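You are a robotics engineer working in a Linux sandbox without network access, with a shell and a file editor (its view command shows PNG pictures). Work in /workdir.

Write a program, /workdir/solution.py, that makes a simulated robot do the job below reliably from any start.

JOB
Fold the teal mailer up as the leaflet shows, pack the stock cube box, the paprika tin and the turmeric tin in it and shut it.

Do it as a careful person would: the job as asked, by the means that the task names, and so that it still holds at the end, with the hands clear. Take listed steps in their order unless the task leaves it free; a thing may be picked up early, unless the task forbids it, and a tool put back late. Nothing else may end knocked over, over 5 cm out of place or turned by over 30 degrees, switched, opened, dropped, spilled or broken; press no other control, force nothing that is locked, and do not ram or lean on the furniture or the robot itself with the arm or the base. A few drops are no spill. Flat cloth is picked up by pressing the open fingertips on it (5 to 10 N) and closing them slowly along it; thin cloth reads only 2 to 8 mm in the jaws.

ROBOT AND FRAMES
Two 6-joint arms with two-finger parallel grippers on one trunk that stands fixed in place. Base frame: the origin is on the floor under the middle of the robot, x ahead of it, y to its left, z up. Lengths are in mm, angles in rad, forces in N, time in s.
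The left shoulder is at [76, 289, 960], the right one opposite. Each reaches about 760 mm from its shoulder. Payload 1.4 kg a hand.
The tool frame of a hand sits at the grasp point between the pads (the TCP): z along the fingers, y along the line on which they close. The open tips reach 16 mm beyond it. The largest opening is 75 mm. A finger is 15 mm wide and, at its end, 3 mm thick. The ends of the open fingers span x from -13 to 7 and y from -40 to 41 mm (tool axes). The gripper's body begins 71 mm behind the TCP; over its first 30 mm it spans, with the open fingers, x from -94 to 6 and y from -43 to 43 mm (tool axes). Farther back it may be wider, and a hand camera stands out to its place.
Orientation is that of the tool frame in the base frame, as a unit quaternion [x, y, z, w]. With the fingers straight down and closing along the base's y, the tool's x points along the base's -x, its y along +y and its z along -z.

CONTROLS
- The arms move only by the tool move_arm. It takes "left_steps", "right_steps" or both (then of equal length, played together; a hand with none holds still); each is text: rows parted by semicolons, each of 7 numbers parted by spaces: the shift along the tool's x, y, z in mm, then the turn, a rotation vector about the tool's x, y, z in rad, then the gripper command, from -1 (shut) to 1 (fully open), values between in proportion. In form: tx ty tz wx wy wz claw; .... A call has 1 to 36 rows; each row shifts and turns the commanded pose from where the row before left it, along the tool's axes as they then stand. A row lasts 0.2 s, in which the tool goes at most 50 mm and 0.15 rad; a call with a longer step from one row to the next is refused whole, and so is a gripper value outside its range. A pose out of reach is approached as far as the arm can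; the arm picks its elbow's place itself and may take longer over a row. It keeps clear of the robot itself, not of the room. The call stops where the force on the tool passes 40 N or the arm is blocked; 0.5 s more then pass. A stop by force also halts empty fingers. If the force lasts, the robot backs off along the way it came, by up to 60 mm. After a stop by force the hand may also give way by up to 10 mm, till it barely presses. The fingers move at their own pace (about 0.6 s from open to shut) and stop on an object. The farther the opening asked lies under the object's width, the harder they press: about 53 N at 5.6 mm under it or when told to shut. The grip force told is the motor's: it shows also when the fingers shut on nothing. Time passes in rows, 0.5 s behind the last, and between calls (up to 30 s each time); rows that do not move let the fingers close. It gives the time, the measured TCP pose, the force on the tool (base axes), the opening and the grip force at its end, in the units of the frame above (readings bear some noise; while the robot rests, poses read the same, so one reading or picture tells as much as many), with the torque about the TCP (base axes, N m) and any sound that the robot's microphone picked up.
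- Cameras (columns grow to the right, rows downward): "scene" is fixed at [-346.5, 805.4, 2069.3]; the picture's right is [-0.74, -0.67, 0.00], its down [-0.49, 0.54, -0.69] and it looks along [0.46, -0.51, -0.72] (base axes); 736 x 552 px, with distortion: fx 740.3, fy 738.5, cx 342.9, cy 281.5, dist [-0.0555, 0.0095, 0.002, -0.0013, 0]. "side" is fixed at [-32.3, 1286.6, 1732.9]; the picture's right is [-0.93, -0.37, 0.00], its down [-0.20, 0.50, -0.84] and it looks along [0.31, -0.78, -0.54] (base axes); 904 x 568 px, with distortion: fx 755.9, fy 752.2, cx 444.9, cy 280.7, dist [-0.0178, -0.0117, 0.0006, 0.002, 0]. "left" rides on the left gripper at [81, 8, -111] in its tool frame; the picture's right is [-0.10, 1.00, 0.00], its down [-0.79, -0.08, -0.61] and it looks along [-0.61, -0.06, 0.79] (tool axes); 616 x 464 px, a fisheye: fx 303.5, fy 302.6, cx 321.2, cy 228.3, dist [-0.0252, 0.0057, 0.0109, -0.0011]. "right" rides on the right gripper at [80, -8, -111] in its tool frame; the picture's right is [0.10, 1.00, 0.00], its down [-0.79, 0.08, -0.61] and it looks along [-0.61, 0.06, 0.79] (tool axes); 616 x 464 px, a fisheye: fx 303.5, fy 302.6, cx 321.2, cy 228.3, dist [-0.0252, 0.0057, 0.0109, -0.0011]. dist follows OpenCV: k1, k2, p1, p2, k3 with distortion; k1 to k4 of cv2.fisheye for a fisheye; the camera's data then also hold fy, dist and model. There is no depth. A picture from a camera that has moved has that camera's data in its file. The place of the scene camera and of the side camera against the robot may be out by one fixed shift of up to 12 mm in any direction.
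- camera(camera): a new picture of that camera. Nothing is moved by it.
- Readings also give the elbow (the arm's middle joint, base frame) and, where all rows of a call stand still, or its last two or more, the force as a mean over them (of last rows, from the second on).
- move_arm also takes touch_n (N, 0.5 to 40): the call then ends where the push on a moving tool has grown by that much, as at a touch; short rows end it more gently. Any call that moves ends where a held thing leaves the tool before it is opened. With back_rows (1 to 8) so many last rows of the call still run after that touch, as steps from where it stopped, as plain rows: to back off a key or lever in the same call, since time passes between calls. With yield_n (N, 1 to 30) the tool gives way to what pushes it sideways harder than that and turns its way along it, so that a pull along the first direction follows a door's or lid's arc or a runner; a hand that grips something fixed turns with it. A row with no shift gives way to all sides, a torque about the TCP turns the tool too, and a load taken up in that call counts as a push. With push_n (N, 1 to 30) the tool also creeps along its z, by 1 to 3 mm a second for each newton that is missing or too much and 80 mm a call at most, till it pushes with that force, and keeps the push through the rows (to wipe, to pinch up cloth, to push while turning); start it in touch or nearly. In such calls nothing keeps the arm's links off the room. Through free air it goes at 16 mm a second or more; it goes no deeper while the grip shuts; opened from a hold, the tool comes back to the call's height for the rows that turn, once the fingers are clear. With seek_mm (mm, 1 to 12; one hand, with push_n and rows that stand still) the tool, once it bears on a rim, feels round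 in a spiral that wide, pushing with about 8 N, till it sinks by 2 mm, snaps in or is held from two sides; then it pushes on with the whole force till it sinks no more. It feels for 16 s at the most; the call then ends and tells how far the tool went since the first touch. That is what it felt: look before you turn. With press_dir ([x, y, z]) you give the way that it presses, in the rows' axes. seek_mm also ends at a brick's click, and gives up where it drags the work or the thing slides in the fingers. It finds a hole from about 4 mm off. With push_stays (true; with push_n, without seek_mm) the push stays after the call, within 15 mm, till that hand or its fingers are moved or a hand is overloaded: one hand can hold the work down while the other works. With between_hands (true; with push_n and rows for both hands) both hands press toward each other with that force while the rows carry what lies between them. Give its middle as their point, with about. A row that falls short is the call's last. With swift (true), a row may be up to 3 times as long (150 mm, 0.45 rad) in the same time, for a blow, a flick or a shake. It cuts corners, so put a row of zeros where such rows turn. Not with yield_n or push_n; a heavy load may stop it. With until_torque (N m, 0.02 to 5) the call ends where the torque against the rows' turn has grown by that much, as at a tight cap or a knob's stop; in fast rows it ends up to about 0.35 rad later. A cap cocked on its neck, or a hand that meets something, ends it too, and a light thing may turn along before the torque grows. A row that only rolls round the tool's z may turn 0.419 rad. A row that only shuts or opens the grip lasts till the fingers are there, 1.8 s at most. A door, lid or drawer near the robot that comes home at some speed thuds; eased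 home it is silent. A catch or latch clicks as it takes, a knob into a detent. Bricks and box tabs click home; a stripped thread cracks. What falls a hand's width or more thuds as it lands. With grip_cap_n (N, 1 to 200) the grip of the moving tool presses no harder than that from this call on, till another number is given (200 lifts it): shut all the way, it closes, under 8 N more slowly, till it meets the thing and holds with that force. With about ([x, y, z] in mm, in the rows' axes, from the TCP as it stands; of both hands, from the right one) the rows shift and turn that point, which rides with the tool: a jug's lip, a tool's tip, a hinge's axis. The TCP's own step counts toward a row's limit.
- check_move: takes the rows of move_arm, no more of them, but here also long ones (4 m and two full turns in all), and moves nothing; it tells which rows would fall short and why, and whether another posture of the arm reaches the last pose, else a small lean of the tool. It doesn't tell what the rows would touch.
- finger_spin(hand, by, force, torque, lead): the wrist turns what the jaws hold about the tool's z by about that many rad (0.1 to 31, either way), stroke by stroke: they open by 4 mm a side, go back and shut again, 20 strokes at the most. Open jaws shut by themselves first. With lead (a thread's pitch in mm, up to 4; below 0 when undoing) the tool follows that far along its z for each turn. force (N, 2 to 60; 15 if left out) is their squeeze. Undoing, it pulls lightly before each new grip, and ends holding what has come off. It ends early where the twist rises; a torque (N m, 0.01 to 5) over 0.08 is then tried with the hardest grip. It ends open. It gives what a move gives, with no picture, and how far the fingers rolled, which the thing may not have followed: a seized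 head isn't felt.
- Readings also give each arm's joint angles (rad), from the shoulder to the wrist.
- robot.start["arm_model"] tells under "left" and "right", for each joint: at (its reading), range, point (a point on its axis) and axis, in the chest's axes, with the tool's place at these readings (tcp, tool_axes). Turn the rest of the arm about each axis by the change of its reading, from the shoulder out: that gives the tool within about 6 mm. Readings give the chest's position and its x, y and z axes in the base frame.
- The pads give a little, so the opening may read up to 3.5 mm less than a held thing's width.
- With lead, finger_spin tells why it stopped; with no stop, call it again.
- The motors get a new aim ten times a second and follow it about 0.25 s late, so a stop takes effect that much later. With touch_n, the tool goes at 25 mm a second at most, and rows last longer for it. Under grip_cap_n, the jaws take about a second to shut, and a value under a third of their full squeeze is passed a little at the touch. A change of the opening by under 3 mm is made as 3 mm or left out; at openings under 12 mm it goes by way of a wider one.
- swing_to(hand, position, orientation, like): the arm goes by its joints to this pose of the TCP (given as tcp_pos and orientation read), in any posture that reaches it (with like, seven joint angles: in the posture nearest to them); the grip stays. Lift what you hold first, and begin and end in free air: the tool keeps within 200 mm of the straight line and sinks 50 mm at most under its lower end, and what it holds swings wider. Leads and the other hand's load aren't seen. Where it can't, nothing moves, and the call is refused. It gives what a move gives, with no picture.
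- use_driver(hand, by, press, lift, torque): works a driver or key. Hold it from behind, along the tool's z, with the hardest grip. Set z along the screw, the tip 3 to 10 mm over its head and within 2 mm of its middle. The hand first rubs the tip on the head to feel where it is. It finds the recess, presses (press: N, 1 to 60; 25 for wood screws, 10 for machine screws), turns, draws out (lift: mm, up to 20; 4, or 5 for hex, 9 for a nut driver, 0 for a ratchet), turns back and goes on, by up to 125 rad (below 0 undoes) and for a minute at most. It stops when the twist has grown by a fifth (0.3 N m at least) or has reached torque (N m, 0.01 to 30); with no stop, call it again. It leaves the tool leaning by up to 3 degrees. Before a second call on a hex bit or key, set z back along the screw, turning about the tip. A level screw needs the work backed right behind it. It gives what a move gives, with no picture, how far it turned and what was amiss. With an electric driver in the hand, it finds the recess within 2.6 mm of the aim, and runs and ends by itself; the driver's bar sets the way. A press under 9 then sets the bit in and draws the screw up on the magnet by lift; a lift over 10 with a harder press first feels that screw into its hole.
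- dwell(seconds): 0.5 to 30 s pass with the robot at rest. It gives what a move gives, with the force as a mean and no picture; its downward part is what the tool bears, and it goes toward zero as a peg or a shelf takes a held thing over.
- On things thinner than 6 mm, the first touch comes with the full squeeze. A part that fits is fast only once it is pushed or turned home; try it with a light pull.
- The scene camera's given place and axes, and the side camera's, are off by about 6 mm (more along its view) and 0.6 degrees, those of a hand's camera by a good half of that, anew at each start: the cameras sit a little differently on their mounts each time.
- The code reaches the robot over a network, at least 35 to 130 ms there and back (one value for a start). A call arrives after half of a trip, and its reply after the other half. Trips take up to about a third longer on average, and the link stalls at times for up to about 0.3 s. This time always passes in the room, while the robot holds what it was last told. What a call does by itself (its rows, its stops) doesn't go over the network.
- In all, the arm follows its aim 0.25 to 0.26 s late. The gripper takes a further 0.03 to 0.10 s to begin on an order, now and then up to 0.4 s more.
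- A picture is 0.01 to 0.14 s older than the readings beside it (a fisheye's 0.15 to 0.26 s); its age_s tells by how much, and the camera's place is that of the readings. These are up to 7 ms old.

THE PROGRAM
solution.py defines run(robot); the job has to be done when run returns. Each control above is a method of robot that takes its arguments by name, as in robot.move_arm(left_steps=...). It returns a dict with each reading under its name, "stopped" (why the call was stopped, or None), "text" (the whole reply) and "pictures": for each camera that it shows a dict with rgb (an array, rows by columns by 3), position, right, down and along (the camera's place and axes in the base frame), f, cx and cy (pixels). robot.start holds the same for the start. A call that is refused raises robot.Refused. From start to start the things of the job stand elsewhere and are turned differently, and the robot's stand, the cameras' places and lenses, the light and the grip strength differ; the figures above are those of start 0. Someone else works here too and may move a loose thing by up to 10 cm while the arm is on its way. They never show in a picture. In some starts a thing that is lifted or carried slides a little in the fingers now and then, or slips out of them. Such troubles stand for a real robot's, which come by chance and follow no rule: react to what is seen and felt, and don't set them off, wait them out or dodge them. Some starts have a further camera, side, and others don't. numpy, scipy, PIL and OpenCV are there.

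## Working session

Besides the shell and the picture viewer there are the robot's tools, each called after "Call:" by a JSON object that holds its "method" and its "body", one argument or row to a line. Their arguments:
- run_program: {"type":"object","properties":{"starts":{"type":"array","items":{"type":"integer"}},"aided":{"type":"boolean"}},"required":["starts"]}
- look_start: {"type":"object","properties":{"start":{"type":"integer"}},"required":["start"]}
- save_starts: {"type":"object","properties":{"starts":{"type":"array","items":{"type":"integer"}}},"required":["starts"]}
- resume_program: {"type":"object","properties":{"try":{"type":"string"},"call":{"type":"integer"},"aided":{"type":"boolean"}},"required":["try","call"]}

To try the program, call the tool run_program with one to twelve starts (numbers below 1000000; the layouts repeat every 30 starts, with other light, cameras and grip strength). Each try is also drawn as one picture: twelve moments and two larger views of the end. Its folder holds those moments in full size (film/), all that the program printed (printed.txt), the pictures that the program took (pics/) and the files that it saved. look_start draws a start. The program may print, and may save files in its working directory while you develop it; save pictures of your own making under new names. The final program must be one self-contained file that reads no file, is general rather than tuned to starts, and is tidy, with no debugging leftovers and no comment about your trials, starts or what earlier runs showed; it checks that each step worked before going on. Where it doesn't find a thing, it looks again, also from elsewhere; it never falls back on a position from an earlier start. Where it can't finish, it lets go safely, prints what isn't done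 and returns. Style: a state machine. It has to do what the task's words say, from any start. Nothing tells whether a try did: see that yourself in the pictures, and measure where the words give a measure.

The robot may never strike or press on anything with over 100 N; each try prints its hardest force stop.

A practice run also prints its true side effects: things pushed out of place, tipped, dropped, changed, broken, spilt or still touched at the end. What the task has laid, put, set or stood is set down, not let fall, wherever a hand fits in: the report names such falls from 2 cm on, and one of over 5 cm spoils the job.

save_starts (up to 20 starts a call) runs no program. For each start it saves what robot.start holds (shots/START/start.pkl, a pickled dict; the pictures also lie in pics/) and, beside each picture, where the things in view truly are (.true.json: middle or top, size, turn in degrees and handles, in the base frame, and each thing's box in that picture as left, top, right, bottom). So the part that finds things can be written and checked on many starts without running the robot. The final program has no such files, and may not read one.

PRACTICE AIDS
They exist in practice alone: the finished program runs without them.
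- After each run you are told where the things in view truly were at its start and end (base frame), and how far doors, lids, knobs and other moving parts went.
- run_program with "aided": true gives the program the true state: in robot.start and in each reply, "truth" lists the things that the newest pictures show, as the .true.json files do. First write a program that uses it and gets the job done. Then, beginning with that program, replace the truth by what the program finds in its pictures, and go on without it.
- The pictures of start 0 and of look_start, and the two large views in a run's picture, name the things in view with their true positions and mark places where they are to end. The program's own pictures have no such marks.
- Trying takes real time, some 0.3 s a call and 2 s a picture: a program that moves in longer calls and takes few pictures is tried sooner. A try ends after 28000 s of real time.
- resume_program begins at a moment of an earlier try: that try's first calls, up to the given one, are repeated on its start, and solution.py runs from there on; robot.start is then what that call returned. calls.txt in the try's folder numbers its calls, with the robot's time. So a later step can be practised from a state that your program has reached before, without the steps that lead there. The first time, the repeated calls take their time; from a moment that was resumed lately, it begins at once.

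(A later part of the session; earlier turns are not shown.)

View /tmp/v.png

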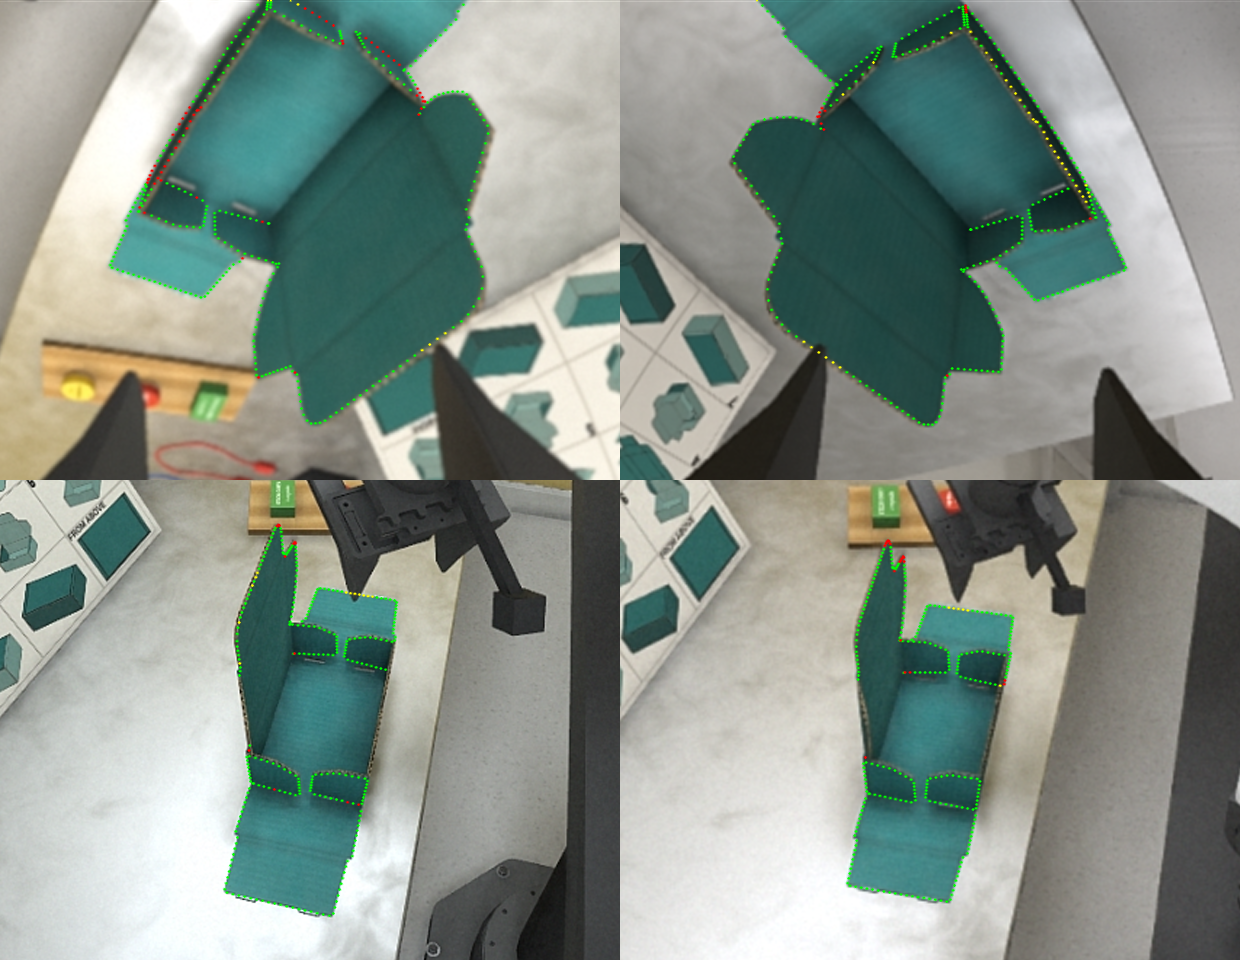

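```bash
cd /workdir; ls; wc -l src/*; ls runs | tail -30
```

```text
bak
e.py
e2.py
g1.py
g2.py
g3.py
guard_data.pkl
guard_fit.pkl
lay.py
lg.sh
lib.py
mk.sh
mont.py
off.py
old
parts.py
pics
pr.sh
r1.py
r2.py
rect.py
runs
seg.sh
shots
solution.py
src
start0
sub.py
summ.py
top.py
vis.py
vt.py
x_cal.py
x_dev.py
x_f.py
x_pin2.py
x_pin3.py
x_pinch.py
x_util.py
   186 src/a_geom.py
   131 src/b_cam.py
   175 src/c_arm.py
    84 src/d_flat.py
   122 src/e_model.py
   263 src/f_room.py
   349 src/g_hands.py
   387 src/h_folds.py
    58 src/i_goods.py
   122 src/j_pack.py
   190 src/k_judge.py
   200 src/l_look.py
   116 src/m_job.py
     4 src/n_run.py
    56 src/z_dev.py
  2443 total
088_start43
088_start44
088_start46
088_start50
088_start52
088_start56
089_start11
090_start11
090_start4
091_start46
092_start52
093_start52
094_start52
095_start52
096_start37
096_start46
097_start37
097_start46
098_start63
098_start64
098_start65
098_start66
098_start68
098_start70
098_start72
098_start75
098_start76
098_start77
098_start78
098_start79
```

```bash
cd /workdir; cat src/g_hands.py
```

```text
# ---------------------------------------------------------------- working with the hands

UP = vec(0, 0, 1)
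LEVEL = vec(1, 1, 0)
HOLDING = 14.0
GRIP = 25.0
HOME, HOME_SPREAD = vec(420, 60, 0), vec(50, 120, 18)
EASY, UNEASY, WORTH_MOVING, TIGHTEST = 5.0, 7.0, 3.5, -7.0


class Misplaced(Exception):
    """The mailer lies badly for a step. The argument is a better place."""


class Moved(Trouble):
    """Something is no longer where it was seen."""


def attitude(mailer, heading, back, left):
    """A hand that points down, is turned by a heading and then leans to the mailer's back and left."""
    return mailer.frame[:3, :3] @ turn(np.radians([-left, back, 0])) @ rz(heading) @ DOWN


def touching(R, point, towards, width=0.0, finger=0):
    """The pose in which the shut tips, or the tip of one finger (+1 or -1), bear on a point from a direction."""
    corners = FINGERTIP + (0, width / 2, 0)
    corners = (corners * (1, finger, 1) if finger else np.vstack([corners, corners * (1, -1, 1)])) @ R.T
    middle = corners.mean(0)
    return pose(R, point - middle - towards * ((corners - middle) @ towards).max())


def beneath(T, mailer, name):
    """The pose of a shut hand, lowered away from a panel till the panel's edge just lies on the fingers."""
    points = carry(mailer.fold(name), COVERS[name] - (0, 0, 1.5))
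    for _ in range(12):
        gap = gap_to_points(T, 0.0, points, 0.0)
        if gap > -0.3:
            break
        T = shifted(T, 1.1 * gap * mailer.inward(name))
    return T


def edgewise(lean, facing):
    """A hand that points along a panel's -u, turned in the panel's plane, with a finger on either face."""
    return rz(lean) @ np.array([[0, 0, -1], [-facing, 0, 0], [0, facing, 0]])


def astride(mailer, name, r, along, lean, tilt, facing, gap, push=(0, 0, 0)):
    """The step that has one fingertip on a folding panel, r from its crease, and the other a gap behind its parent."""
    parent, hinge, _ = PANELS[name]
    F, point = mailer.fold(parent) @ hinge, carry(mailer.fold(name) @ hinge, (r, along, -1.5))
    R = F[:3, :3] @ ry(lean) @ edgewise(0, facing) @ ry(-tilt)
    width = np.clip(((point - F[:3, 3]) @ F[:3, 2] + 1.5 + gap) / cosd(lean), 0, 75)
    return Step(touching(R, point, mailer.inward(name), width, facing), push, width, facing * width / 2)


def lowest(T, width):
    """The height of the lowest corner of the fingertips."""
    corners = FINGERTIP + (0, width / 2, 0)
    return carry(T, np.vstack([corners, corners * (1, -1, 1)]))[:, 2].min()


def shifted(T, by):
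    return pose(p=by) @ T


def about(T, axis, degrees):
    """The turn about an axis through the origin of a pose."""
    return pose(turn(np.radians(degrees) * axis), T[:3, 3]) @ pose(p=-T[:3, 3])


def drawn_back(T, mm):
    return T @ pose(p=(0, 0, -mm))


def holder(hand, heading, back, out, spread=(35, 15, 15)):
    """Free values for the attitude of a hand that holds something down."""
    s = SIDE[hand]
    return dict(zip(('hold heading', 'hold back', 'hold left'), zip((s * heading, back, s * out), spread)))


def holding(m, p, u, v, w=3.0):
    """Steps that bring the shut tips down on a spot: above it, just over it, and pressing."""
    T = touching(attitude(m, p['hold heading'], p['hold back'], p['hold left']), m.spot('floor', u, v, w), -UP)
    return [Step(shifted(drawn_back(T, 50), 8 * UP), width=0.0), Step(shifted(T, 4 * UP), width=0.0, speed=70),
            Step(T, -HOLDING * UP, width=0.0, speed=25)]


def on_floor(m, p, v):
    return holding(m, p, np.clip(p['hold u'], -42, 42), np.clip(v, -76, 76))


def by_flap(hand, facing, p, mailers):
    """Steps of a hand that takes the flap: clear of it, holding it in each pose of the mailer, and clear again."""
    grip = pose(edgewise(SIDE[hand] * p['grip lean'], facing), (261, SIDE[hand] * p['grip v'], 1.5))
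    poses = [m.fold('flap') @ grip for m in mailers]
    return [Step(T, width=width) for T, width in zip([drawn_back(poses[0], 55), *poses, drawn_back(poses[-1], 55)],
                                                     [56.0, 56.0] + [0.0] * (len(poses) - 2) + [56.0, 56.0])]


BOW = {'bow x': (0, 30), 'bow y': (0, 30)}


def stops_to(m, goal, p, count, lift=0.0):
    """The mailer on its way to a goal, which may bow round what is in between."""
    return [m.moved(m.place + t * (goal - m.place) + 4 * t * (1 - t) * vec(p['bow x'], p['bow y'], 0), lift) for t in np.linspace(0, 1, count)]


class Script:
    """The path of a working hand by phases, each a list of (mailer, step), and the steps of the hand that holds."""

    def __init__(self, hand, hold, inward, bearing, outward, finish=(), brace=0.4):
        self.hand, self.hold, self.finish, self.brace = hand, hold, finish, brace
        self.inward, self.bearing, self.outward = inward, bearing, outward

    def __iter__(self):
        path = [*self.inward, *self.bearing, *self.finish, *self.outward]
        for k, (m, step) in enumerate(path):
            yield m, {self.hand: step, **({OTHER[self.hand]: self.hold[2 * (0 < k < len(path) - 1)]} if self.hold else {})}


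class Hands:
    """Planned moves of the two hands round the mailer."""

    def __init__(self, body):
        self.body, self.room, self.mailer = body, Room(body), None
        self.go, self.may_move = body.move, True

    def travel(self, hand, goal, width):
        vias = self.room.route(hand, goal, width, self.mailer)
        self.go({hand: [Step(T, width=width) for T in vias + vias[-1:]]}, speed=170, spin=0.6, by_joints=True, grip_cap_n=GRIP)

    def rest(self, hand):
        s = SIDE[hand]
        place = vec(290, s * max(s * self.mailer.place[1] + 270, 230), 950)
        self.travel(hand, pose(rz(-45 * s) @ ry(-5) @ DOWN, place), 0.0)

    def in_way(self, hand, steps):
        """How near the other arm stands to where these steps take a hand."""
        return gap_between(self.room.ordered(hand, steps), self.room.standing(OTHER[hand])[1]).min()

    def arrive(self, goals):
        """Take hands to their steps, first the one whose place is free."""
        order = sorted(goals, key=lambda hand: -min(self.in_way(hand, [goals[hand]]), 40))
        if self.in_way(order[0], [goals[order[0]]]) < 14:
            self.rest(OTHER[order[0]])
        for hand in order:
            try:
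                self.travel(hand, goals[hand].T, goals[hand].width)
            except Blocked:
                self.rest(OTHER[hand])
                self.travel(hand, goals[hand].T, goals[hand].width)
                if hand != order[0]:
                    self.travel(order[0], goals[order[0]].T, goals[order[0]].width)

    def make_room(self, hand, steps):
        if self.in_way(hand, steps) < 25:
            self.rest(OTHER[hand])

    def lean_apart(self):
        """Tip hands that have come too close away from each other, each about its fingertips."""
        for hand, arm in self.body.arms.items():
            T, wrist = arm.now, (-44, 0, -166)
            if self.in_way(hand, [Step(T, width=arm.width)]) < 12:
                axis = unit(np.cross(-T[:3, 2], carry(T, wrist) - carry(self.body[OTHER[hand]].now, wrist)))
                with suppress(Trouble):
                    self.go({hand: Step(about(T @ pose(p=TIP), axis, 8) @ T, width=min(75.0, arm.width + 8) * (arm.width > 1.2))}, spin=0.3)

    def back_off(self):
        """Let go of whatever card the fingers hold, and draw both hands back along their fingers."""
        order = sorted(SIDE, key=lambda hand: self.body[hand].width < 1.2)
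        for arm in self.body.arms.values():
            arm.rebase()
        self.lean_apart()
        for hand in order:
            arm = self.body[hand]
            width = min(75.0, arm.width + 20) * (arm.width > 1.2)
            if gap_to_points(arm.now, arm.width, np.vstack([self.mailer.cloud, arm.now[:3, 3] * LEVEL + TABLE * UP]), 0.0) < 22:
                for out, up in ((70, 15), (45, 5), (0, 45), (20, 0)):
                    with suppress(Trouble):
                        self.go({hand: [Step(arm.now, width=width)] * 3 + [Step(shifted(drawn_back(arm.now, out), up * UP))]}, speed=60)
                        break

    def plan(self, ways, movable=True, mailer=None):
        """The best of several ways, each a builder of moments with its free values. It may call for a better place."""
        m = mailer or self.mailer

        def search(placing, first=None):
            found = []
            for build, free in ways:
                def made(p):
                    return build(m.moved([p[key] for key in placing]) if placing else m, p)
                cost, margin, p = self.room.best(made, {**free, **placing}, first)
                found.append((cost, margin, p, made(p)))
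                if cost < EASY:
                    break
            return min(found, key=lambda way: way[0])
        cost, margin, p, moments = search({})
        self.moments = list(moments)
        self.note(f'plan {cost:.1f} m{margin:.1f} ' + ' '.join(f'{v:.0f}' for v in p.values()))
        cost += np.sum(strangeness((m.place - HOME) / HOME_SPREAD) ** 2)
        if movable and self.may_move and cost > UNEASY:
            placing = dict(zip(('x', 'y', 'yaw'), zip(HOME, HOME_SPREAD)))
            there = search(placing)
            for aside in ((0, 0, 0), (60, 50, 20), (10, 50, -20)):
                if there[0] > 2 * EASY:
                    there = min(there, search(placing, dict(zip(placing, m.place + aside))), key=lambda way: way[0])
            self.note(f'plan there {there[0]:.1f} m{there[1]:.1f} ' + ' '.join(f'{v:.0f}' for v in there[2].values()))
            if 1.2 * there[0] + WORTH_MOVING < cost:
                raise Misplaced(vec(*(there[2][key] for key in placing)))
        if margin < TIGHTEST:
            raise Trouble('there is no room for the hands')
        return moments

    def confirm(self):
        pass

    def take(self, hand, T):
        self.go({hand: [Step(T), *[Step(T, width=w) for w in (40, 25, 12, 0, 0, 0)]]}, speed=70)
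        self.holds_card(hand)

    def holds_card(self, hand):
        self.note(f'took w{self.body[hand].width:.1f}')
        if not 1.0 < self.body[hand].width < 6:
            raise Trouble('the fingers did not shut on the card')

    def release(self, hand, at, above):
        self.go({hand: [Step(at), Step(at), *[Step(at, width=w) for w in (15, 40, 56, 56)], Step(above, speed=90)]}, speed=30, spin=0.2)

    def carry_to(self, place):
        """Take the mailer by its flap to another place, or as far towards it as one hand can."""
        m, grip = self.mailer, {'grip lean': (25, 25), 'grip v': (15, 22), **BOW}

        def way(hand, facing, goal):
            def build(m, p):
                m = m.bent({}, ('flap',))
                stops = [m, *stops_to(m, goal, p, 5, 8), m.moved(goal)]
                return [(stop, {hand: step}) for stop, step in zip(stops[:1] + stops + stops[-1:], by_flap(hand, facing, p, stops))]
            return build, grip
        hands = sorted(SIDE, key=lambda hand: -SIDE[hand] * (m.place[1] + place[1]))
        moments = self.plan_towards(place, lambda goal: [way(hand, facing * SIDE[hand], goal) for facing in (1, -1) for hand in hands])
        hand, steps = next(iter(moments[0][1])), [step for _, steps in moments for step in steps.values()]
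        self.make_room(hand, steps)
        self.arrive({hand: steps[0]})
        self.confirm()
        self.take(hand, steps[1].T)
        self.go({hand: steps[2:-2]}, speed=60, spin=0.25)
        self.note('carried')
        self.release(hand, steps[-2].T, steps[-1].T)
        self.mailer = Mailer(moments[-1][0].place, m.angles)

    def plan_towards(self, place, ways):
        """A move to a place, or part of the way there, on which the mailer nowhere lies much worse than it does now."""
        for share in (1, 0.6, 0.3):
            try:
                moments = self.plan(ways(self.mailer.place + share * (place - self.mailer.place)), False)
            except Trouble:
                continue
            margins = self.room.margins(moments)
            if share < 0.5 or (margins[:, :-1].min() > -2 and margins[:, -1].min() > min(0, margins[0, -1]) - 7):
                return moments
        raise Trouble('the mailer cannot be moved')

    def fold(self, script, finish, grip=GRIP):
        """One hand holds the mailer; the other goes in, bears on the card, dwells and comes out."""
        hand, other, down = script.hand, OTHER[script.hand], script.hold
        inward, bearing, outward = script.inward, script.bearing, script.outward
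        self.arrive({other: down[0], hand: inward[0][1]})
        self.confirm()
        self.go({other: down[1:]})
        table = self.enter(hand, [step for _, step in inward[1:]], grip)
        slid, reached = self.bear(hand, [step.changed(table) for _, step in inward[-1:] + bearing], down[2], script.brace)
        down = [step.changed(slid) for step in down]
        if reached < len(bearing) - 1.5:
            outward = [(m, Step(step.T, width=step.width)) for m, step in (inward[:1] + bearing)[int(reached)::-1]]
        elif callable(finish):
            slid = finish(hand, down[2]) - bearing[-1][1].tip()
        else:
            self.body.dwell(finish)
        self.note('held')
        self.go({hand: [step.changed(slid) for _, step in outward], other: down[2]}, speed=70)
        self.go({other: down[1::-1]})
        self.mailer = Mailer(outward[-1][0].place + slid * LEVEL, outward[-1][0].angles)

    def fold_alone(self, script, seconds):
        """One hand goes in, bears on the card, dwells and comes out; the mailer's own footing takes the load."""
        hand = script.hand
        self.make_room(hand, [steps[hand] for _, steps in script])
        self.arrive({hand: script.inward[0][1]})
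        self.confirm()
        self.go({hand: [step for _, step in script.inward[1:]]}, speed=60)
        self.bear(hand, [step for _, step in script.inward[-1:] + script.bearing])
        self.body.dwell(seconds)
        self.note('held')
        self.go({hand: [step for _, step in script.outward]}, speed=60)
        self.mailer = Mailer(self.mailer.place, script.outward[-1][0].angles)

    def bear(self, hand, steps, hold=None, brace=0.0):
        """Follow steps against the card's spring, pushing harder where the hand lags. Gives how far the mailer slid and the hand got."""
        arm, holder, last = self.body[hand], self.body[OTHER[hand]], len(steps) - 1
        pin, slid, extra, done, way, weight = hold and hold.tip(holder.now), np.zeros(3), np.zeros(3), 0.0, np.zeros(3), 0.0
        for _ in range(last + 6):
            aim = min(done + 1, last)
            k = min(int(aim - 1e-6), last - 1)
            stride = steps[k + 1].tip() - steps[k].tip()
            length = max(np.linalg.norm(stride), 1.0)
            extra, way = turn(np.cross(way, stride / length)) @ extra, stride / length
            step = steps[k].towards(steps[k + 1], aim - k).changed(slid, extra)
            weight = np.clip(weight + 0.6 * (holder.force[2] - HOLDING - 1), -5, 8)
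            counter = capped(-brace * step.push[:3] * LEVEL - 0.15 * slid, 9 * brace) + weight * UP
            self.go({hand: step, OTHER[hand]: hold.changed(force=counter)} if hold else {hand: step}, speed=60)
            moved = (hold.tip(holder.now) - pin) * LEVEL if hold else slid
            lag, slid = step.tip() - step.tip(arm.now) + moved - slid, moved
            self.note(f'{aim:.1f} lag{np.round(self.mailer.frame[:3, :3].T @ lag)} P{np.round(self.mailer.frame[:3, :3].T @ step.push[:3])} H{holder.force[2]:.0f} s{np.linalg.norm(slid):.0f}' + (f' w{arm.width:.0f}/{step.width:.0f}' if 0 < step.width < 75 else ''))
            done = aim - np.clip((lag @ way - 4) / length, 0, 0.8)
            extra = capped(0.85 * extra + 0.13 * lag, 7.0)
            if aim == last and lag @ way < 3:
                break
        return slid, done

    def enter(self, hand, steps, grip):
        """Go in. A step that dips under the table's top feels its height; the steps after it skim over that."""
        arm, table, trim = self.body[hand], None, 0.0

        def lowered(step, by):
            self.go({hand: step.changed(-by * UP)}, speed=50, grip_cap_n=grip)
            return lowest(arm.now, step.width) - TABLE
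        for step in steps:
            depth = TABLE - lowest(step.T, step.width)
            height = lowered(step, -trim - (table or 0.0))
            if table is not None:
                self.note(f'enter h{height - table:.1f}/{-depth:.1f} table {table:.1f} off{np.round(self.mailer.frame[:3, :3].T @ (step.tip(arm.now) - step.tip()))} F{arm.force[2]:.0f}')
            if depth > 1:
                for more in (4, 8, 12, 16):
                    table, height = height, lowered(step, more)
                    self.note(f'felt {table:.1f} {height:.1f}')
                    if height > table - 1.5:
                        break
            elif table is not None:
                trim = np.clip(trim - 0.7 * (height - table + depth), -7, 4)
        if steps[0].width > 0 == steps[-1].width:
            self.go({hand: [Step(arm.meant, width=0.0)] * 2})
            self.holds_card(hand)
        return (table or 0.0) * UP

    def note(self, tag):
        pass
```

```bash
cd /workdir; cat src/h_folds.py
```

```text
# ---------------------------------------------------------------- the folds


def springs_to(angle):
    """Where a crease comes to rest after it has been held at an angle."""
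    return max(0.0, 0.62 * angle - 6)


def resists(mailer, name, length, start):
    """Torque in N mm with which a crease of some length, at rest at a start angle, pushes back."""
    return length * np.clip(0.06 * (mailer.angles[name] - start), 0.0, 1.6)


class Folds(Hands):

    def drag_to(self, place, press=5):
        """Slide the flat mailer to another place with the shut tips of both hands on its sides."""
        m, arms = self.mailer, self.body.arms

        def ways(goal):
            def build(m, p):
                stops = stops_to(m, goal, p, 5)
                return [(stop, {hand: Step(touching(attitude(stops[2], s * p[hand + ' heading'], p[hand + ' back'], s * p[hand + ' out']),
                                                    stop.spot('floor', p[hand + ' u'], s * p[hand + ' v'], 3.0), -UP), -press * UP, 0.0)
                                for hand, s in SIDE.items()}) for stop in stops]
            free = {'heading': (-35, 35), 'back': (-8, 15), 'out': (5, 15), 'u': (0, 12), 'v': (130, 14)}
            return [(build, {**{f'{hand} {name}': value for hand in SIDE for name, value in free.items()}, **BOW})]
        moments = self.plan_towards(place, ways)
        path = [steps for _, steps in moments]
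        self.arrive({hand: Step(shifted(drawn_back(step.T, 40), 8 * UP), width=0.0) for hand, step in path[0].items()})
        self.confirm()
        self.go({hand: [Step(shifted(step.T, 4 * UP), speed=70), Step(step.T, step.push[:3], speed=25)] for hand, step in path[0].items()})
        start = {hand: path[0][hand].tip(arms[hand].now) for hand in SIDE}
        pull = {hand: 0.4 * press * capped(path[-1][hand].tip() - path[0][hand].tip(), 10) / 10 for hand in SIDE}
        for steps in path[1:] + path[-1:] * 2:
            self.go({hand: steps[hand].changed(force=pull[hand]) for hand in SIDE}, speed=45)
            lag = {hand: (steps[hand].tip() - path[0][hand].tip() + start[hand] - steps[hand].tip(arms[hand].now)) * LEVEL for hand in SIDE}
            self.note(f'lag {lag["left"][:2]} {lag["right"][:2]}')
            pull = {hand: capped(pull[hand] + 0.12 * lag[hand], press) for hand in SIDE}
        ends = {hand: shifted(path[-1][hand].T, -lag[hand]) for hand in SIDE}
        self.go({hand: [Step(T, -press * UP), Step(shifted(T, 5 * UP)), Step(shifted(drawn_back(T, 40), 8 * UP))] for hand, T in ends.items()})
        self.mailer = Mailer(moments[-1][0].place, m.angles)

    def pinch_wing(self, top=44, press=18):
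        """Kink a flat wing up: one fingertip pins the lid behind the crease, the other pad lifts the wing's edge."""
        hand, name, s, length, wide = 'left', 'left wing', 1, 49, 68.0
        self.plan([self.raising()], mailer=self.mailer.bent({name: 18}))

        def way(facing):
            def build(m, p):
                out = m.way(0, s, 0)

                def placed(behind, angle, gap=0.0):
                    dx = length * cosd(angle) + 1.5 * sind(angle) + behind + gap
                    dy = length * sind(angle) - 1.5 * cosd(angle) - 1.5 - (angle == 0)
                    width, lifted = np.hypot(dx, dy), angle > 0
                    y, z = facing * (out * dx + UP * dy) / width, (out * dy - UP * dx) / width
                    R = np.c_[np.cross(y, z), y, z] @ ry(-p['tilt'])
                    corner = vec(np.clip(0.5 + p['tilt'], -5, 6), -facing * (width / 2 + 3 * lifted), 16)
                    T = pose(R, m.spot('floor', 187, s * 87, 3.0) - (behind + 3 * lifted) * out - R @ corner)
                    return m.bent({name: angle}, (name,)), Step(T, -press * UP, width - 3 * (gap == 0), -facing * width * (0.5 if lifted else 0.05))
                (flat, seat), room = placed(wide - length - 5.5, 0, 5.5), wide - length - 10
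                path = [(flat, Step(shifted(seat.T, 40 * UP), width=wide)), (flat, seat), placed(room, 0)]
                path += [placed(room * (1 - top * t / 50), top * t) for t in (0.25, 0.5, 0.75, 1)] + [placed(room * (1 - top / 50), 0.45 * top)]
                return [(bent, {hand: step}) for bent, step in path]
            return build, {'tilt': (18, 14)}
        above, seat, pinch, *lift, lower = steps = [steps[hand] for _, steps in self.plan([way(s), way(-s)], False)]
        self.make_room(hand, steps)
        self.arrive({hand: above})
        self.confirm()
        seat.speed, lower = 15, lower.changed(force=6 * UP)
        for step in lift + [lower]:
            step.width = length - 12
        self.go({hand: [Step(shifted(seat.T, 4 * UP), width=wide), seat]}, speed=60)
        self.go({hand: [pinch] * 4}, grip_cap_n=15)
        self.note(f'shut w{self.body[hand].width:.1f}')
        self.go({hand: lift}, spin=0.4, grip_cap_n=10)
        self.note(f'lifted w{self.body[hand].width:.1f}')
        if self.body[hand].width > length - 9:
            self.body.dwell(4)
        self.go({hand: lower}, spin=0.5)
        loose = Step(lower.T, lower.push[:3], min(75.0, self.body[hand].width + 3), lower.push[3])
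        self.go({hand: [loose, loose, Step(shifted(lower.T, 6 * UP), speed=100), Step(shifted(lower.T, 40 * UP), width=75.0)]}, grip_cap_n=GRIP)
        self.mailer = Mailer(self.mailer.place, {**self.mailer.angles, name: 0.55 * top - 6})

    def raise_back(self):
        self.fold(self.plan([self.raising()]), 8, 12)

    def raising(self, top=112):
        """One finger slides under the kinked left wing. Held lightly by that wing, the lid takes the back wall up."""
        wing, start, wide = 'left wing', self.mailer.angles['back'], 36.0

        def build(m, p):
            kink = p['kink'] if start < 12 else max(self.mailer.angles[wing], p['kink'] - start)

            def placed(angle, lid=0.0, width=0.0, push=0.0):
                bent = m.bent({'back': angle, 'lid': lid, wing: kink}, (wing,))
                lean = np.interp(angle, (p['pivot'], top), (p['lean'], p['end lean']))
                T = bent.fold(wing) @ pose(edgewise(lean, -1), (p['along'], 129, max(1.5, width / 2)))
                return bent, Step(T, push * bent.inward('lid'), width)
            level, near = m.bent({}, (wing,)), placed(start, width=wide)[1]
            if start < 12:
                T, out = shifted(near.T, (TABLE - lowest(near.T, wide)) * UP), -unit(near.T[:3, 2] * LEVEL)
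                inward = [(level, Step(shifted(T, mm * out + w * UP), width=wide, speed=speed))
                          for mm, w, speed in ((30, 35, None), (32, 7, None), (32, -3, 12), (31, 2.5, 20), (16, 2.5, 25), (0, 2.5, 25))]
            else:
                near = near.changed(-8 * level.inward(wing))
                inward = [(level, Step(drawn_back(near.T, 45), width=wide)), (level, near)]
            inward += [placed(start, width=width) for width in (20.0, 0.0)]
            bearing = [placed(angle, np.interp(angle - start, (0, 30), (0, 10)), push=np.interp(angle - start, (0, 30), (0, 2.5)))
                       for angle in np.linspace(start, top, int((top - start) / 16) + 2)[1:]]
            outward = [placed(top + t * (springs_to(top) - top), 10 * (1 - t)) for t in (0.33, 0.67, 1)]
            bent, last = outward[-1]
            outward += [(bent, Step(drawn_back(last.T, mm), width=width)) for mm, width in ((0, 15.0), (0, 30.0), (45, 30.0))]
            return Script('left', on_floor(m, p, p['hold v']), inward, bearing, outward)
        return build, {'lean': (110, 12), 'end lean': (40, 15), 'pivot': (30, 12), 'along': (186, 3), 'kink': (31, 3),
                       'hold u': (5, 4), 'hold v': (10, 20), **holder('right', -90, -42, 18, (15, 8, 10))}

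    def press_back(self, top=158):
        """Bend the back wall far over, so that it stays upright. The lid comes to lean on the hand that holds the front."""
        start, soft = self.mailer.angles['back'], ('left back ear', 'left wing')
        foremost = -105 if self.mailer.angles['front'] < 10 else -42

        def build(m, p):
            def lying(lean, skew):
                return m.frame[:3, :3] @ rz(-skew) @ rx(-lean) @ rz(p['roll']) @ DOWN
            first, last, bearing = lying(p['lean'], p['skew']), lying(p['end lean'], p['end skew']), []
            for angle, r in ((start, 85), (72, 83), (86, 76), (102, 66), (115, 57), (126, 52), (136, 51), (146, 51), (top, 51)):
                bent = m.bent({'back': angle, 'lid': 0.1 * max(0, r - 58) - 1.5 * max(0, angle - p['give'])}, soft + ('lid',) * (r > 58))
                T = touching(between(first, last, (angle - 80) / 50), bent.spot('lid' if r > 58 else 'back', 59 + r, 66), bent.inward('back'))
                push = (resists(bent, 'back', 190, start - 14) / r * bent.inward('back') if angle < 140 else
                        m.way(-5, 0, -np.interp(angle, (146, top), (13, 16))))
                if angle > start + 6 or not bearing:
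                    bearing.append((bent, Step(T, push, 0.0)))
            near = shifted(bearing[0][1].T, -24 * m.inward('back'))
            inward = [(m.bent({}, soft), Step(T, width=0.0)) for T in (drawn_back(near, 100), near)]
            rest = m.bent({'back': springs_to(top)}, soft)
            outward = [(bent, Step(step.T, 0.3 * step.push[:3], 0.0)) for bent, step in bearing[-2::-1]
                       if bent.angles['back'] > rest.angles['back']]
            clear = touching(first, rest.spot('back', 59 + 80, 70, -18), rest.inward('back'))
            outward += [(rest, Step(drawn_back(clear, mm), width=0.0)) for mm in (0, 100)]
            return Script('left', holding(m, p, max(foremost, p['hold u']), 66 - p['apart']), inward, bearing, outward)
        free = {'lean': (67, 6), 'skew': (-15, 6), 'roll': (-2, 6), 'end lean': (47, 8), 'end skew': (15, 8), 'give': (147, 4),
                'hold u': (foremost + 18, 16), 'apart': (28, 13), **holder('right', -95, -45, 13, (20, 8, 14))}
        self.fold(self.plan([(build, free)]), 14)

    def kink(self, name, top):
        """Give a flat wall a set: one hand pins it to the table, the other tips the mailer up by its flap."""
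        rest, front = springs_to(top), name == 'front'

        def way(hand, facing):
            s, other = SIDE[hand], OTHER[hand]

            def build(m, p):
                clear, _, pin = holding(m, p, *((-75, s * p['along']) if front else (-p['along'], s * 120)))
                tipped = [m.tipped(name, angle) for angle in (*np.linspace(0, top, 4), (top + rest) / 2, rest)]
                level = m.bent({name: rest}, (name, 'flap'))
                return [(stop, {hand: step, other: grip}) for stop, step, grip in
                        zip([m, *tipped, level, level], [clear] + [pin] * 6 + [clear] * 2, by_flap(other, facing, p, tipped + [level]))]
            free = ({'along': (70, 10), **holder(hand, 10, -34, 42, (45, 12, 8)), 'grip lean': (80, 20), 'grip v': (48, 10)} if front else
                    {'along': (12, 10), **holder(hand, 0, -24, 46, (30, 12, 8)), 'grip lean': (70, 20), 'grip v': (50, 10)})
            return build, free
        hands = ('left', 'right') if front else (name.split()[0],)
        moments = self.plan([way(hand, facing * SIDE[hand]) for facing in (1, -1) for hand in hands])
        hand, other = moments[0][1]
        clear, pin = moments[0][1][hand], moments[1][1][hand]
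        near, (above, *held, down, away) = Step(shifted(pin.T, 4 * UP), speed=70), [steps[other].T for _, steps in moments]
        self.arrive(moments[0][1])
        self.confirm()
        self.take(other, held[0])
        self.go({hand: [near, pin]})
        self.go({other: held[1:4], hand: pin}, speed=80, spin=0.35)
        self.note(f'tipped F{self.body[hand].force}')
        self.body.dwell(5)
        self.go({other: held[4:], hand: pin}, speed=80, spin=0.35)
        self.go({hand: [near, clear]})
        self.note('free')
        self.go({other: down}, speed=80, spin=0.35)
        self.release(other, down, away)
        self.mailer = Mailer(self.mailer.place, moments[-1][0].angles)

    def press_front(self, top=158, wide=66.0):
        """One hand stands behind the back wall. The other, with its fingers side by side, pushes the front wall's edge up and far over."""
        start = self.mailer.angles['front']

        def way(hand, v):
            s = SIDE[hand]

            def build(m, p):
                def placed(angle, off=0.0):
                    bent = m.bent({'front': angle}, ('front',))
                    lean = np.interp(angle, (50, 100, 145), (p['back'], p['mid back'], p['end back']))
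                    face, aim = max(angle, 90 + WEDGE + lean), np.interp(angle, (30, 60, 90, 120, 140, top), (102, 110, 116, 122, 135, top))
                    overlap = np.interp(angle, (30, 125), (14, 10))
                    corner = bent.spot('front', -117, -s * v) + m.frame[:3, :3] @ ry(face) @ vec(overlap, 0, -off) + m.way(np.interp(angle, (80, 125), (2, 9)) * (off == 0), 0, 0)
                    push = np.interp(angle, (125, 140, 155), (resists(bent, 'front', 190, start - 3) / 55 / cosd(aim - angle), 11, 17))
                    T = pose(attitude(m, 0, lean, 0), corner) @ pose(p=(5, 0, -16))
                    return bent, Step(T, (off == 0) * push * m.way(sind(aim), 0, cosd(aim)), wide)
                near = placed(start, 8)[1]
                inward = [(m, Step(shifted(near.T, m.way(*by)), width=wide)) for by in ((-12, 0, 45), (0, 0, 0))]
                bearing = [placed(angle) for angle in np.linspace(start, top, int((top - start) / 15) + 2)]
                rest = springs_to(top)
                outward = [(bent, step.changed(force=-0.7 * step.push[:3])) for bent, step in bearing[-2::-1] if bent.angles['front'] > rest]
                bent, clear = placed(rest, 14)
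                outward += [(bent, clear), (bent, Step(shifted(clear.T, m.way(-12, 0, 40)), width=wide))]
                return Script(hand, holding(m, p, 68, -s * min(85, v + p['apart']), 0.0), inward, bearing, outward, brace=0.8)
            return build, {'back': (-12, 6), 'mid back': (-12, 6), 'end back': (-28, 10), 'apart': (10, 10),
                           **holder(OTHER[hand], -35, 18, 47, (25, 12, 10))}
        self.fold(self.plan([way(hand, v) for v in (16, 52) for hand in SIDE]), 14)

    def turn_ear(self, hand, end, top=145):
        name, s, e = f'{hand} {end} ear', SIDE[hand], 1 if end == 'back' else -1
        start = self.mailer.angles[name]

        def build(m, p):
            def lying(lean, skew):
                return m.frame[:3, :3] @ rz(-s * e * skew) @ rx(-s * lean) @ rz(s * p['roll']) @ DOWN
            first, last = lying(p['lean'], p['skew']), lying(p['end lean'], p['end skew'])

            def placed(angle, off=0.0):
                bent = m.bent({name: angle}, (name,))
                point = bent.spot(name, e * (59 + np.interp(angle, (80, top), (p['height'], 14))), s * (95 + 42), -off)
                T = touching(between(first, last, angle / top), point, bent.inward(name))
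                return bent, Step(T, (off == 0) * resists(bent, name, 55, start - 10) / 42 * bent.inward(name), 0.0)
            bearing = [placed(angle) for angle in np.linspace(start, top, int((top - start) / 20) + 2)]
            near = placed(start, 12)[1]
            inward = [(m, Step(drawn_back(near.T, 60), width=0.0)), (m, near)]
            outward = [placed(angle, 3) for angle in np.linspace(top - 10, springs_to(top), 3)] + [placed(springs_to(top), 15)]
            outward.append((outward[-1][0], Step(drawn_back(outward[-1][1].T, 60), width=0.0)))
            return Script(hand, on_floor(m, p, -s * p['apart']), inward, bearing, outward)
        free = {'lean': (48, 12), 'skew': (15 - 12 * e, 15), 'roll': (22, 25), 'end lean': (47 + 4 * e, 15), 'end skew': (-10 - 28 * e, 20),
                'height': (24, 3), 'hold u': (0, 10), 'apart': (35, 15), **holder(OTHER[hand], -82, -9, 22)}
        self.fold(self.plan([(build, free)]), 6)

    def roll_side(self, hand):
        """Lift a side over its ears, roll its inner wall down with one finger while the other backs it, and snap it home."""
        s, angles = SIDE[hand], self.mailer.angles
        outer, top, inner = (f'{hand} {part}' for part in ('outer', 'top', 'inner'))
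        soft = (outer, top, inner, f'{hand} front ear', f'{hand} back ear')
        first, kink = min(angles[outer] + 2, 80), angles[top] + angles[inner]

        def build(m, p):
            def shaped(up, over):
                strip = np.interp(over, (0, 30, 80, 114, 146, 180), (0, 15, 66, 92, 90, 79))
                return m.bent({outer: up, top: strip, inner: over - strip}, soft)

            def lying(lean, tilt):
                return m.frame[:3, :3] @ rx(-s * lean) @ ry(tilt) @ DOWN
            low, u, bearing, sprung = lying(p['lean'], p['low tilt']), p['u'], [], kink > 45
            for up in np.linspace(first, 88, int((88 - first) / 15) + 2):
                if sprung:
                    bent = m.bent({outer: up}, soft)
                    T = touching(lying(max(38, 100 - up), p['tilt']), bent.spot(outer, u, s * (98.2 + 42)), bent.inward(outer), 75.0, s)
                    bearing.append((bent, Step(T, min(3.0, 1 + (up - first) / 15) * bent.inward(outer), 75.0, s * 37.5)))
                else:
                    bent = shaped(up, kink + np.interp(up, (first, first + 15, first + 75), (0, 6, 18)))
                    R = between(lying(40, p['tilt']), low, np.interp(up, (40, 88), (1, 0)))
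                    T = touching(R, bent.spot(inner, u, s * (163.2 + 38)), bent.inward(inner))
                    bearing.append((bent, Step(beneath(T, bent, inner), min(2.5, 1 + (up - first) / 15) * bent.inward(inner), 0.0)))
            T = shifted(bearing[0][1].T, -8 * m.inward(outer if sprung else inner))
            T = shifted(T, max(0, TABLE + 5 - lowest(T, 75.0 * sprung)) * UP)
            inward = [(m.bent({}, soft), Step(shifted(T, m.way(0, s * v, w)), width=75.0 * sprung)) for v, w in ((45, 40), (30, 12 * sprung), (0, 0))]
            for over, lean, r, gap in ((25, 38, 38, 12), (44, 35, 35, 10), (62, 31, 31, 8), (80, 25, 27, 5), (98, 18, 25, 3), (114, 10, 25, 2),
                                       (130, 4, 28, 1), (144, 0, 33, 1), (154, 0, 38, 1), (166, 0, 39, 0), (180, 0, 39, 0)):
                bent, R = shaped(90, over), lying(lean, p['tilt'])
                point = bent.spot(inner, u, s * (163.2 + r + 10 * (sprung and r < 30)))
                width = min(75, (99.7 + gap - (point - m.frame[:3, 3]) @ m.way(0, s, 0)) / cosd(lean))
                T = touching(R, point, bent.inward(inner), width, -s)
                down = np.interp(over, (50, 80, 115, 154, 180), (2, 4, 5.5, 5, 3))
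                if over > min(kink + 12, 90):
                    bearing.append((bent, Step(T, m.way(0, -2.5 * s * (over < 100), -down), width, -s * width / 2)))
            done = shaped(90, 180)
            T = pose(R, done.spot('floor', u, s * 95, 23)) @ pose(p=-TIP)
            if kink > 150:
                inward, bearing = [(done, Step(drawn_back(T, mm), width=50.0)) for mm in (60, 0)], []
            snapped = about(T @ pose(p=TIP - (0, 0, 26)), m.way(s, 0, 0), 13) @ T
            outward = [(done, Step(T, width=26.0))] * 3 + [(done, Step(drawn_back(T, 70), width=26.0))]
            return Script(hand, on_floor(m, p, -s * p['apart']), inward, bearing + [(done, Step(T, width=0.0))], outward,
                          finish=[(done, Step(snapped, width=10.0))])
        free = {'lean': (48, 6), 'low tilt': (-8, 15), 'tilt': (-27, 10), 'u': (0, 6), 'hold u': (-3, 12), 'apart': (44, 15),
                **holder(OTHER[hand], -78, -12, 27)}
        script, clicks = self.plan([(build, free)]), self.body.clicks + 2
        self.fold(script, lambda hand, hold: self.snap(hand, hold, clicks))
        return self.body.clicks >= clicks

    def snap(self, hand, hold, clicks):
        """Squeeze the rolled wall and rock its top inward till its tabs have clicked home. Gives where the fingertips held it."""
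        arm, axis = self.body[hand], self.mailer.way(SIDE[hand], 0, 0)
        for _ in range(3):
            T = arm.now
            self.go({hand: [Step(T, width=0.0)] * 3, OTHER[hand]: hold})
            self.note(f'squeezed w{arm.width:.1f}')
            if arm.width < 12:
                break
        for grip, angle in product((GRIP, 55), (0, 7, 13, 19, 25)):
            rocked = Step(about(T @ pose(p=TIP - (0, 0, 26)), axis, angle) @ T, -(4 + angle / 4) * UP, 0.0)
            if self.body.clicks < clicks and (angle or grip > GRIP) and self.in_way(hand, [rocked]) > -10:
                with suppress(Trouble):
                    self.go({hand: [rocked if angle else Step(T, width=14.0)] * 2, OTHER[hand]: hold}, grip_cap_n=grip)
                self.note(f'rocked {angle} w{arm.width:.1f} gap {self.in_way(hand, [rocked]):.0f}')
        return carry(T, TIP)

    def twist(self, hands, name, top, lid=0.0):
        """Take a wing or the flap between the fingers and turn it about its crease, while the lid leans by some angle."""
        start, upright = self.mailer.angles[name], self.mailer.angles['lid']
        rest = start + np.sign(top - start) * springs_to(abs(top - start))
        back = upright + np.sign(lid) * springs_to(abs(lid))

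        def way(hand, facing):
            s = SIDE[hand]

            def build(m, p):
                grip = pose(edgewise(s * p['lean'], facing), (265, s * p['along'], 1.5) if name == 'flap' else (p['along'], s * 118, 1.5))

                def placed(angle, leaning, width=0.0, away=0.0):
                    bent = m.bent({name: angle, 'lid': leaning}, (name,))
                    return bent, Step(drawn_back(bent.fold(name) @ grip, away), width=width)
                inward = [placed(start, upright, 45.0, 50)] + [placed(start, upright, width) for width in (45.0, 15.0, 0.0)]
                bearing = [placed(start + (top - start) * t, upright + lid * t) for t in np.linspace(0, 1, int(abs(top - start) / 22) + 2)]
                outward = [placed((top + rest) / 2, (upright + lid + back) / 2), placed(rest, back), placed(rest, back, 15.0),
                           placed(rest, back, 30.0), placed(rest, back, 30.0, 50)]
                return Script(hand, on_floor(m, p, -s * p['apart']), inward, bearing, outward)
            free = ({'lean': (42, 10), 'along': (70, 4), 'apart': (22, 12), **holder(OTHER[hand], 0, -31, 2)} if name == 'flap' else
                    {'lean': (36, 20), 'along': (188, 5), 'apart': (32, 12), **holder(OTHER[hand], -80, -11, 22)})
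            return build, {**free, 'hold u': (-3, 10)}
        self.fold(self.plan([way(hand, facing * SIDE[hand]) for facing in (1, -1) for hand in hands]), 5)

    def crimp_wing(self, hand):
        """One finger sweeps a wing over; then both press it flat against the lid."""
        name, s = f'{hand} wing', SIDE[hand]
        start, lid = self.mailer.angles[name], self.mailer.angles['lid']

        def build(m, p):
            def placed(angle, push=1, free=0.0):
                bent = m.bent({name: angle, 'lid': np.interp(angle - start, (0, 20, 90), (lid, max(lid + 4, 6), max(lid + 2, 3)))}, (name, 'lid'))
                normal, lean = bent.inward(name), np.interp(angle, (60, 150), (p['lean'], 0))
                r, gap = np.interp(angle, (30, 80, 130), (41, 38, 34)), np.interp(angle, (0, 60, 100, 130), (25, 12, 5, 0))
                force = push * resists(bent, name, 103, start - 8) / 38 * (normal + bent.inward('lid') * max(0, -cosd(angle)))
                return bent, astride(bent, name, r, s * p['along'], lean, p['tilt'], s, gap + 2 * free, force).changed(-free * normal)
            bearing = [placed(angle) for angle in np.linspace(start, 170, int((170 - start) / 20) + 2)]
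            (bent, flat), near, (rest, clear) = bearing[-1], placed(start, 0, 10)[1], placed(103, 0, 10)
            inward = [(m, Step(drawn_back(near.T, 55), width=near.width)), (m.bent({}, (name,)), near)]
            outward = [placed(140, 0, 2), (rest, clear), (rest, Step(drawn_back(clear.T, 55), width=clear.width))]
            return Script(hand, on_floor(m, p, -s * p['apart']), inward, bearing + [(bent, Step(flat.T, width=0.0))], outward)
        free = {'tilt': (47, 8), 'along': (-172, 3), 'lean': (10, 6), 'hold u': (-4, 10), 'apart': (30, 12), **holder(OTHER[hand], 0, -34, 2)}
        self.fold(self.plan([(build, free)]), 8)

    def tucking(self, hand):
        """One hand stands behind the box. The other, astride lid and flap, steers the flap in behind the front wall."""
        s, lid, flap = SIDE[hand], self.mailer.angles['lid'], self.mailer.angles['flap']

        def build(m, p):
            path = []
            for angle, fold, r, gap, press in ((lid, flap, 36, 14, 0), (lid + 5, flap + 10, 36, 6, 0), (lid + 12, 100, 34, 3, 0),
                                               (26, 112, 32, 1, 0), (40, 115, 31, 1, 2), (52, 115, 30, 1, 4.5),
                                               (61, 115, 29, 1, 5.5), (66, 115, 28, 0, 5.5), (71, 113, 26, 0, 5)):
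                if len(path) < 3 or angle > lid + 15 or angle > 70:
                    bent = m.bent({'lid': angle, 'flap': fold}, ('flap', 'lid'))
                    push = press * bent.inward('flap') + min(1, (angle - lid) / 12) * (2.5 * bent.inward('lid') - UP)
                    path.append((bent, astride(bent, 'flap', r, s * p['along'], max(14, angle - 12), p['tilt'], -s, gap, push)))
            near = path[0][1].changed(-8 * m.inward('flap'))
            inward = [(m, Step(drawn_back(near.T, 50), width=near.width)), (m, near)]
            last, rest = path[-1][1], m.bent({'lid': 74, 'flap': 99}, ('flap', 'lid'))
            T = shifted(last.T, m.way(-8, 0, 0))
            loose = [Step(T, -3 * UP, last.width + 16)] * 2 + [Step(drawn_back(T, mm), width=last.width + 16) for mm in (10, 60)]
            return Script(hand, holding(m, p, 68, s * p['along'], 0.0), inward, path, [(rest, step) for step in loose])
        return build, {'tilt': (47, 12), 'along': (-20, 12), **holder(OTHER[hand], -16, 15, 44)}

    def tuck(self):
        self.fold(self.plan([self.tucking(hand) for hand in SIDE]), 0.5)

    def press_lid(self):
        start = min(self.mailer.angles['lid'], 85)

        def way(hand):
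            def build(m, p):
                R = attitude(m, SIDE[hand] * p['heading'], p['back'], SIDE[hand] * p['out'])

                def placed(angle, push=0.0, off=0.0):
                    bent = m.bent({'lid': angle, 'flap': 180 - angle}, ('lid', 'flap'))
                    return bent, Step(touching(R, bent.spot('lid', 117 + 88, 0, -off), bent.inward('lid')), -push * UP, 0.0)
                bearing = [placed(start + (90 - start) * t, push) for t, push in ((0, 2), (0.35, 5), (0.7, 7), (1, 9), (1, 14))]
                return Script(hand, None, [placed(start, 0, 45), placed(start, 0, 8)], bearing, [placed(90, 0, 5), placed(90, 0, 60)])
            return build, {'heading': (-40, 30), 'back': (-5, 10), 'out': (10, 10)}
        self.fold_alone(self.plan([way(hand) for hand in SIDE], False), 10)
```

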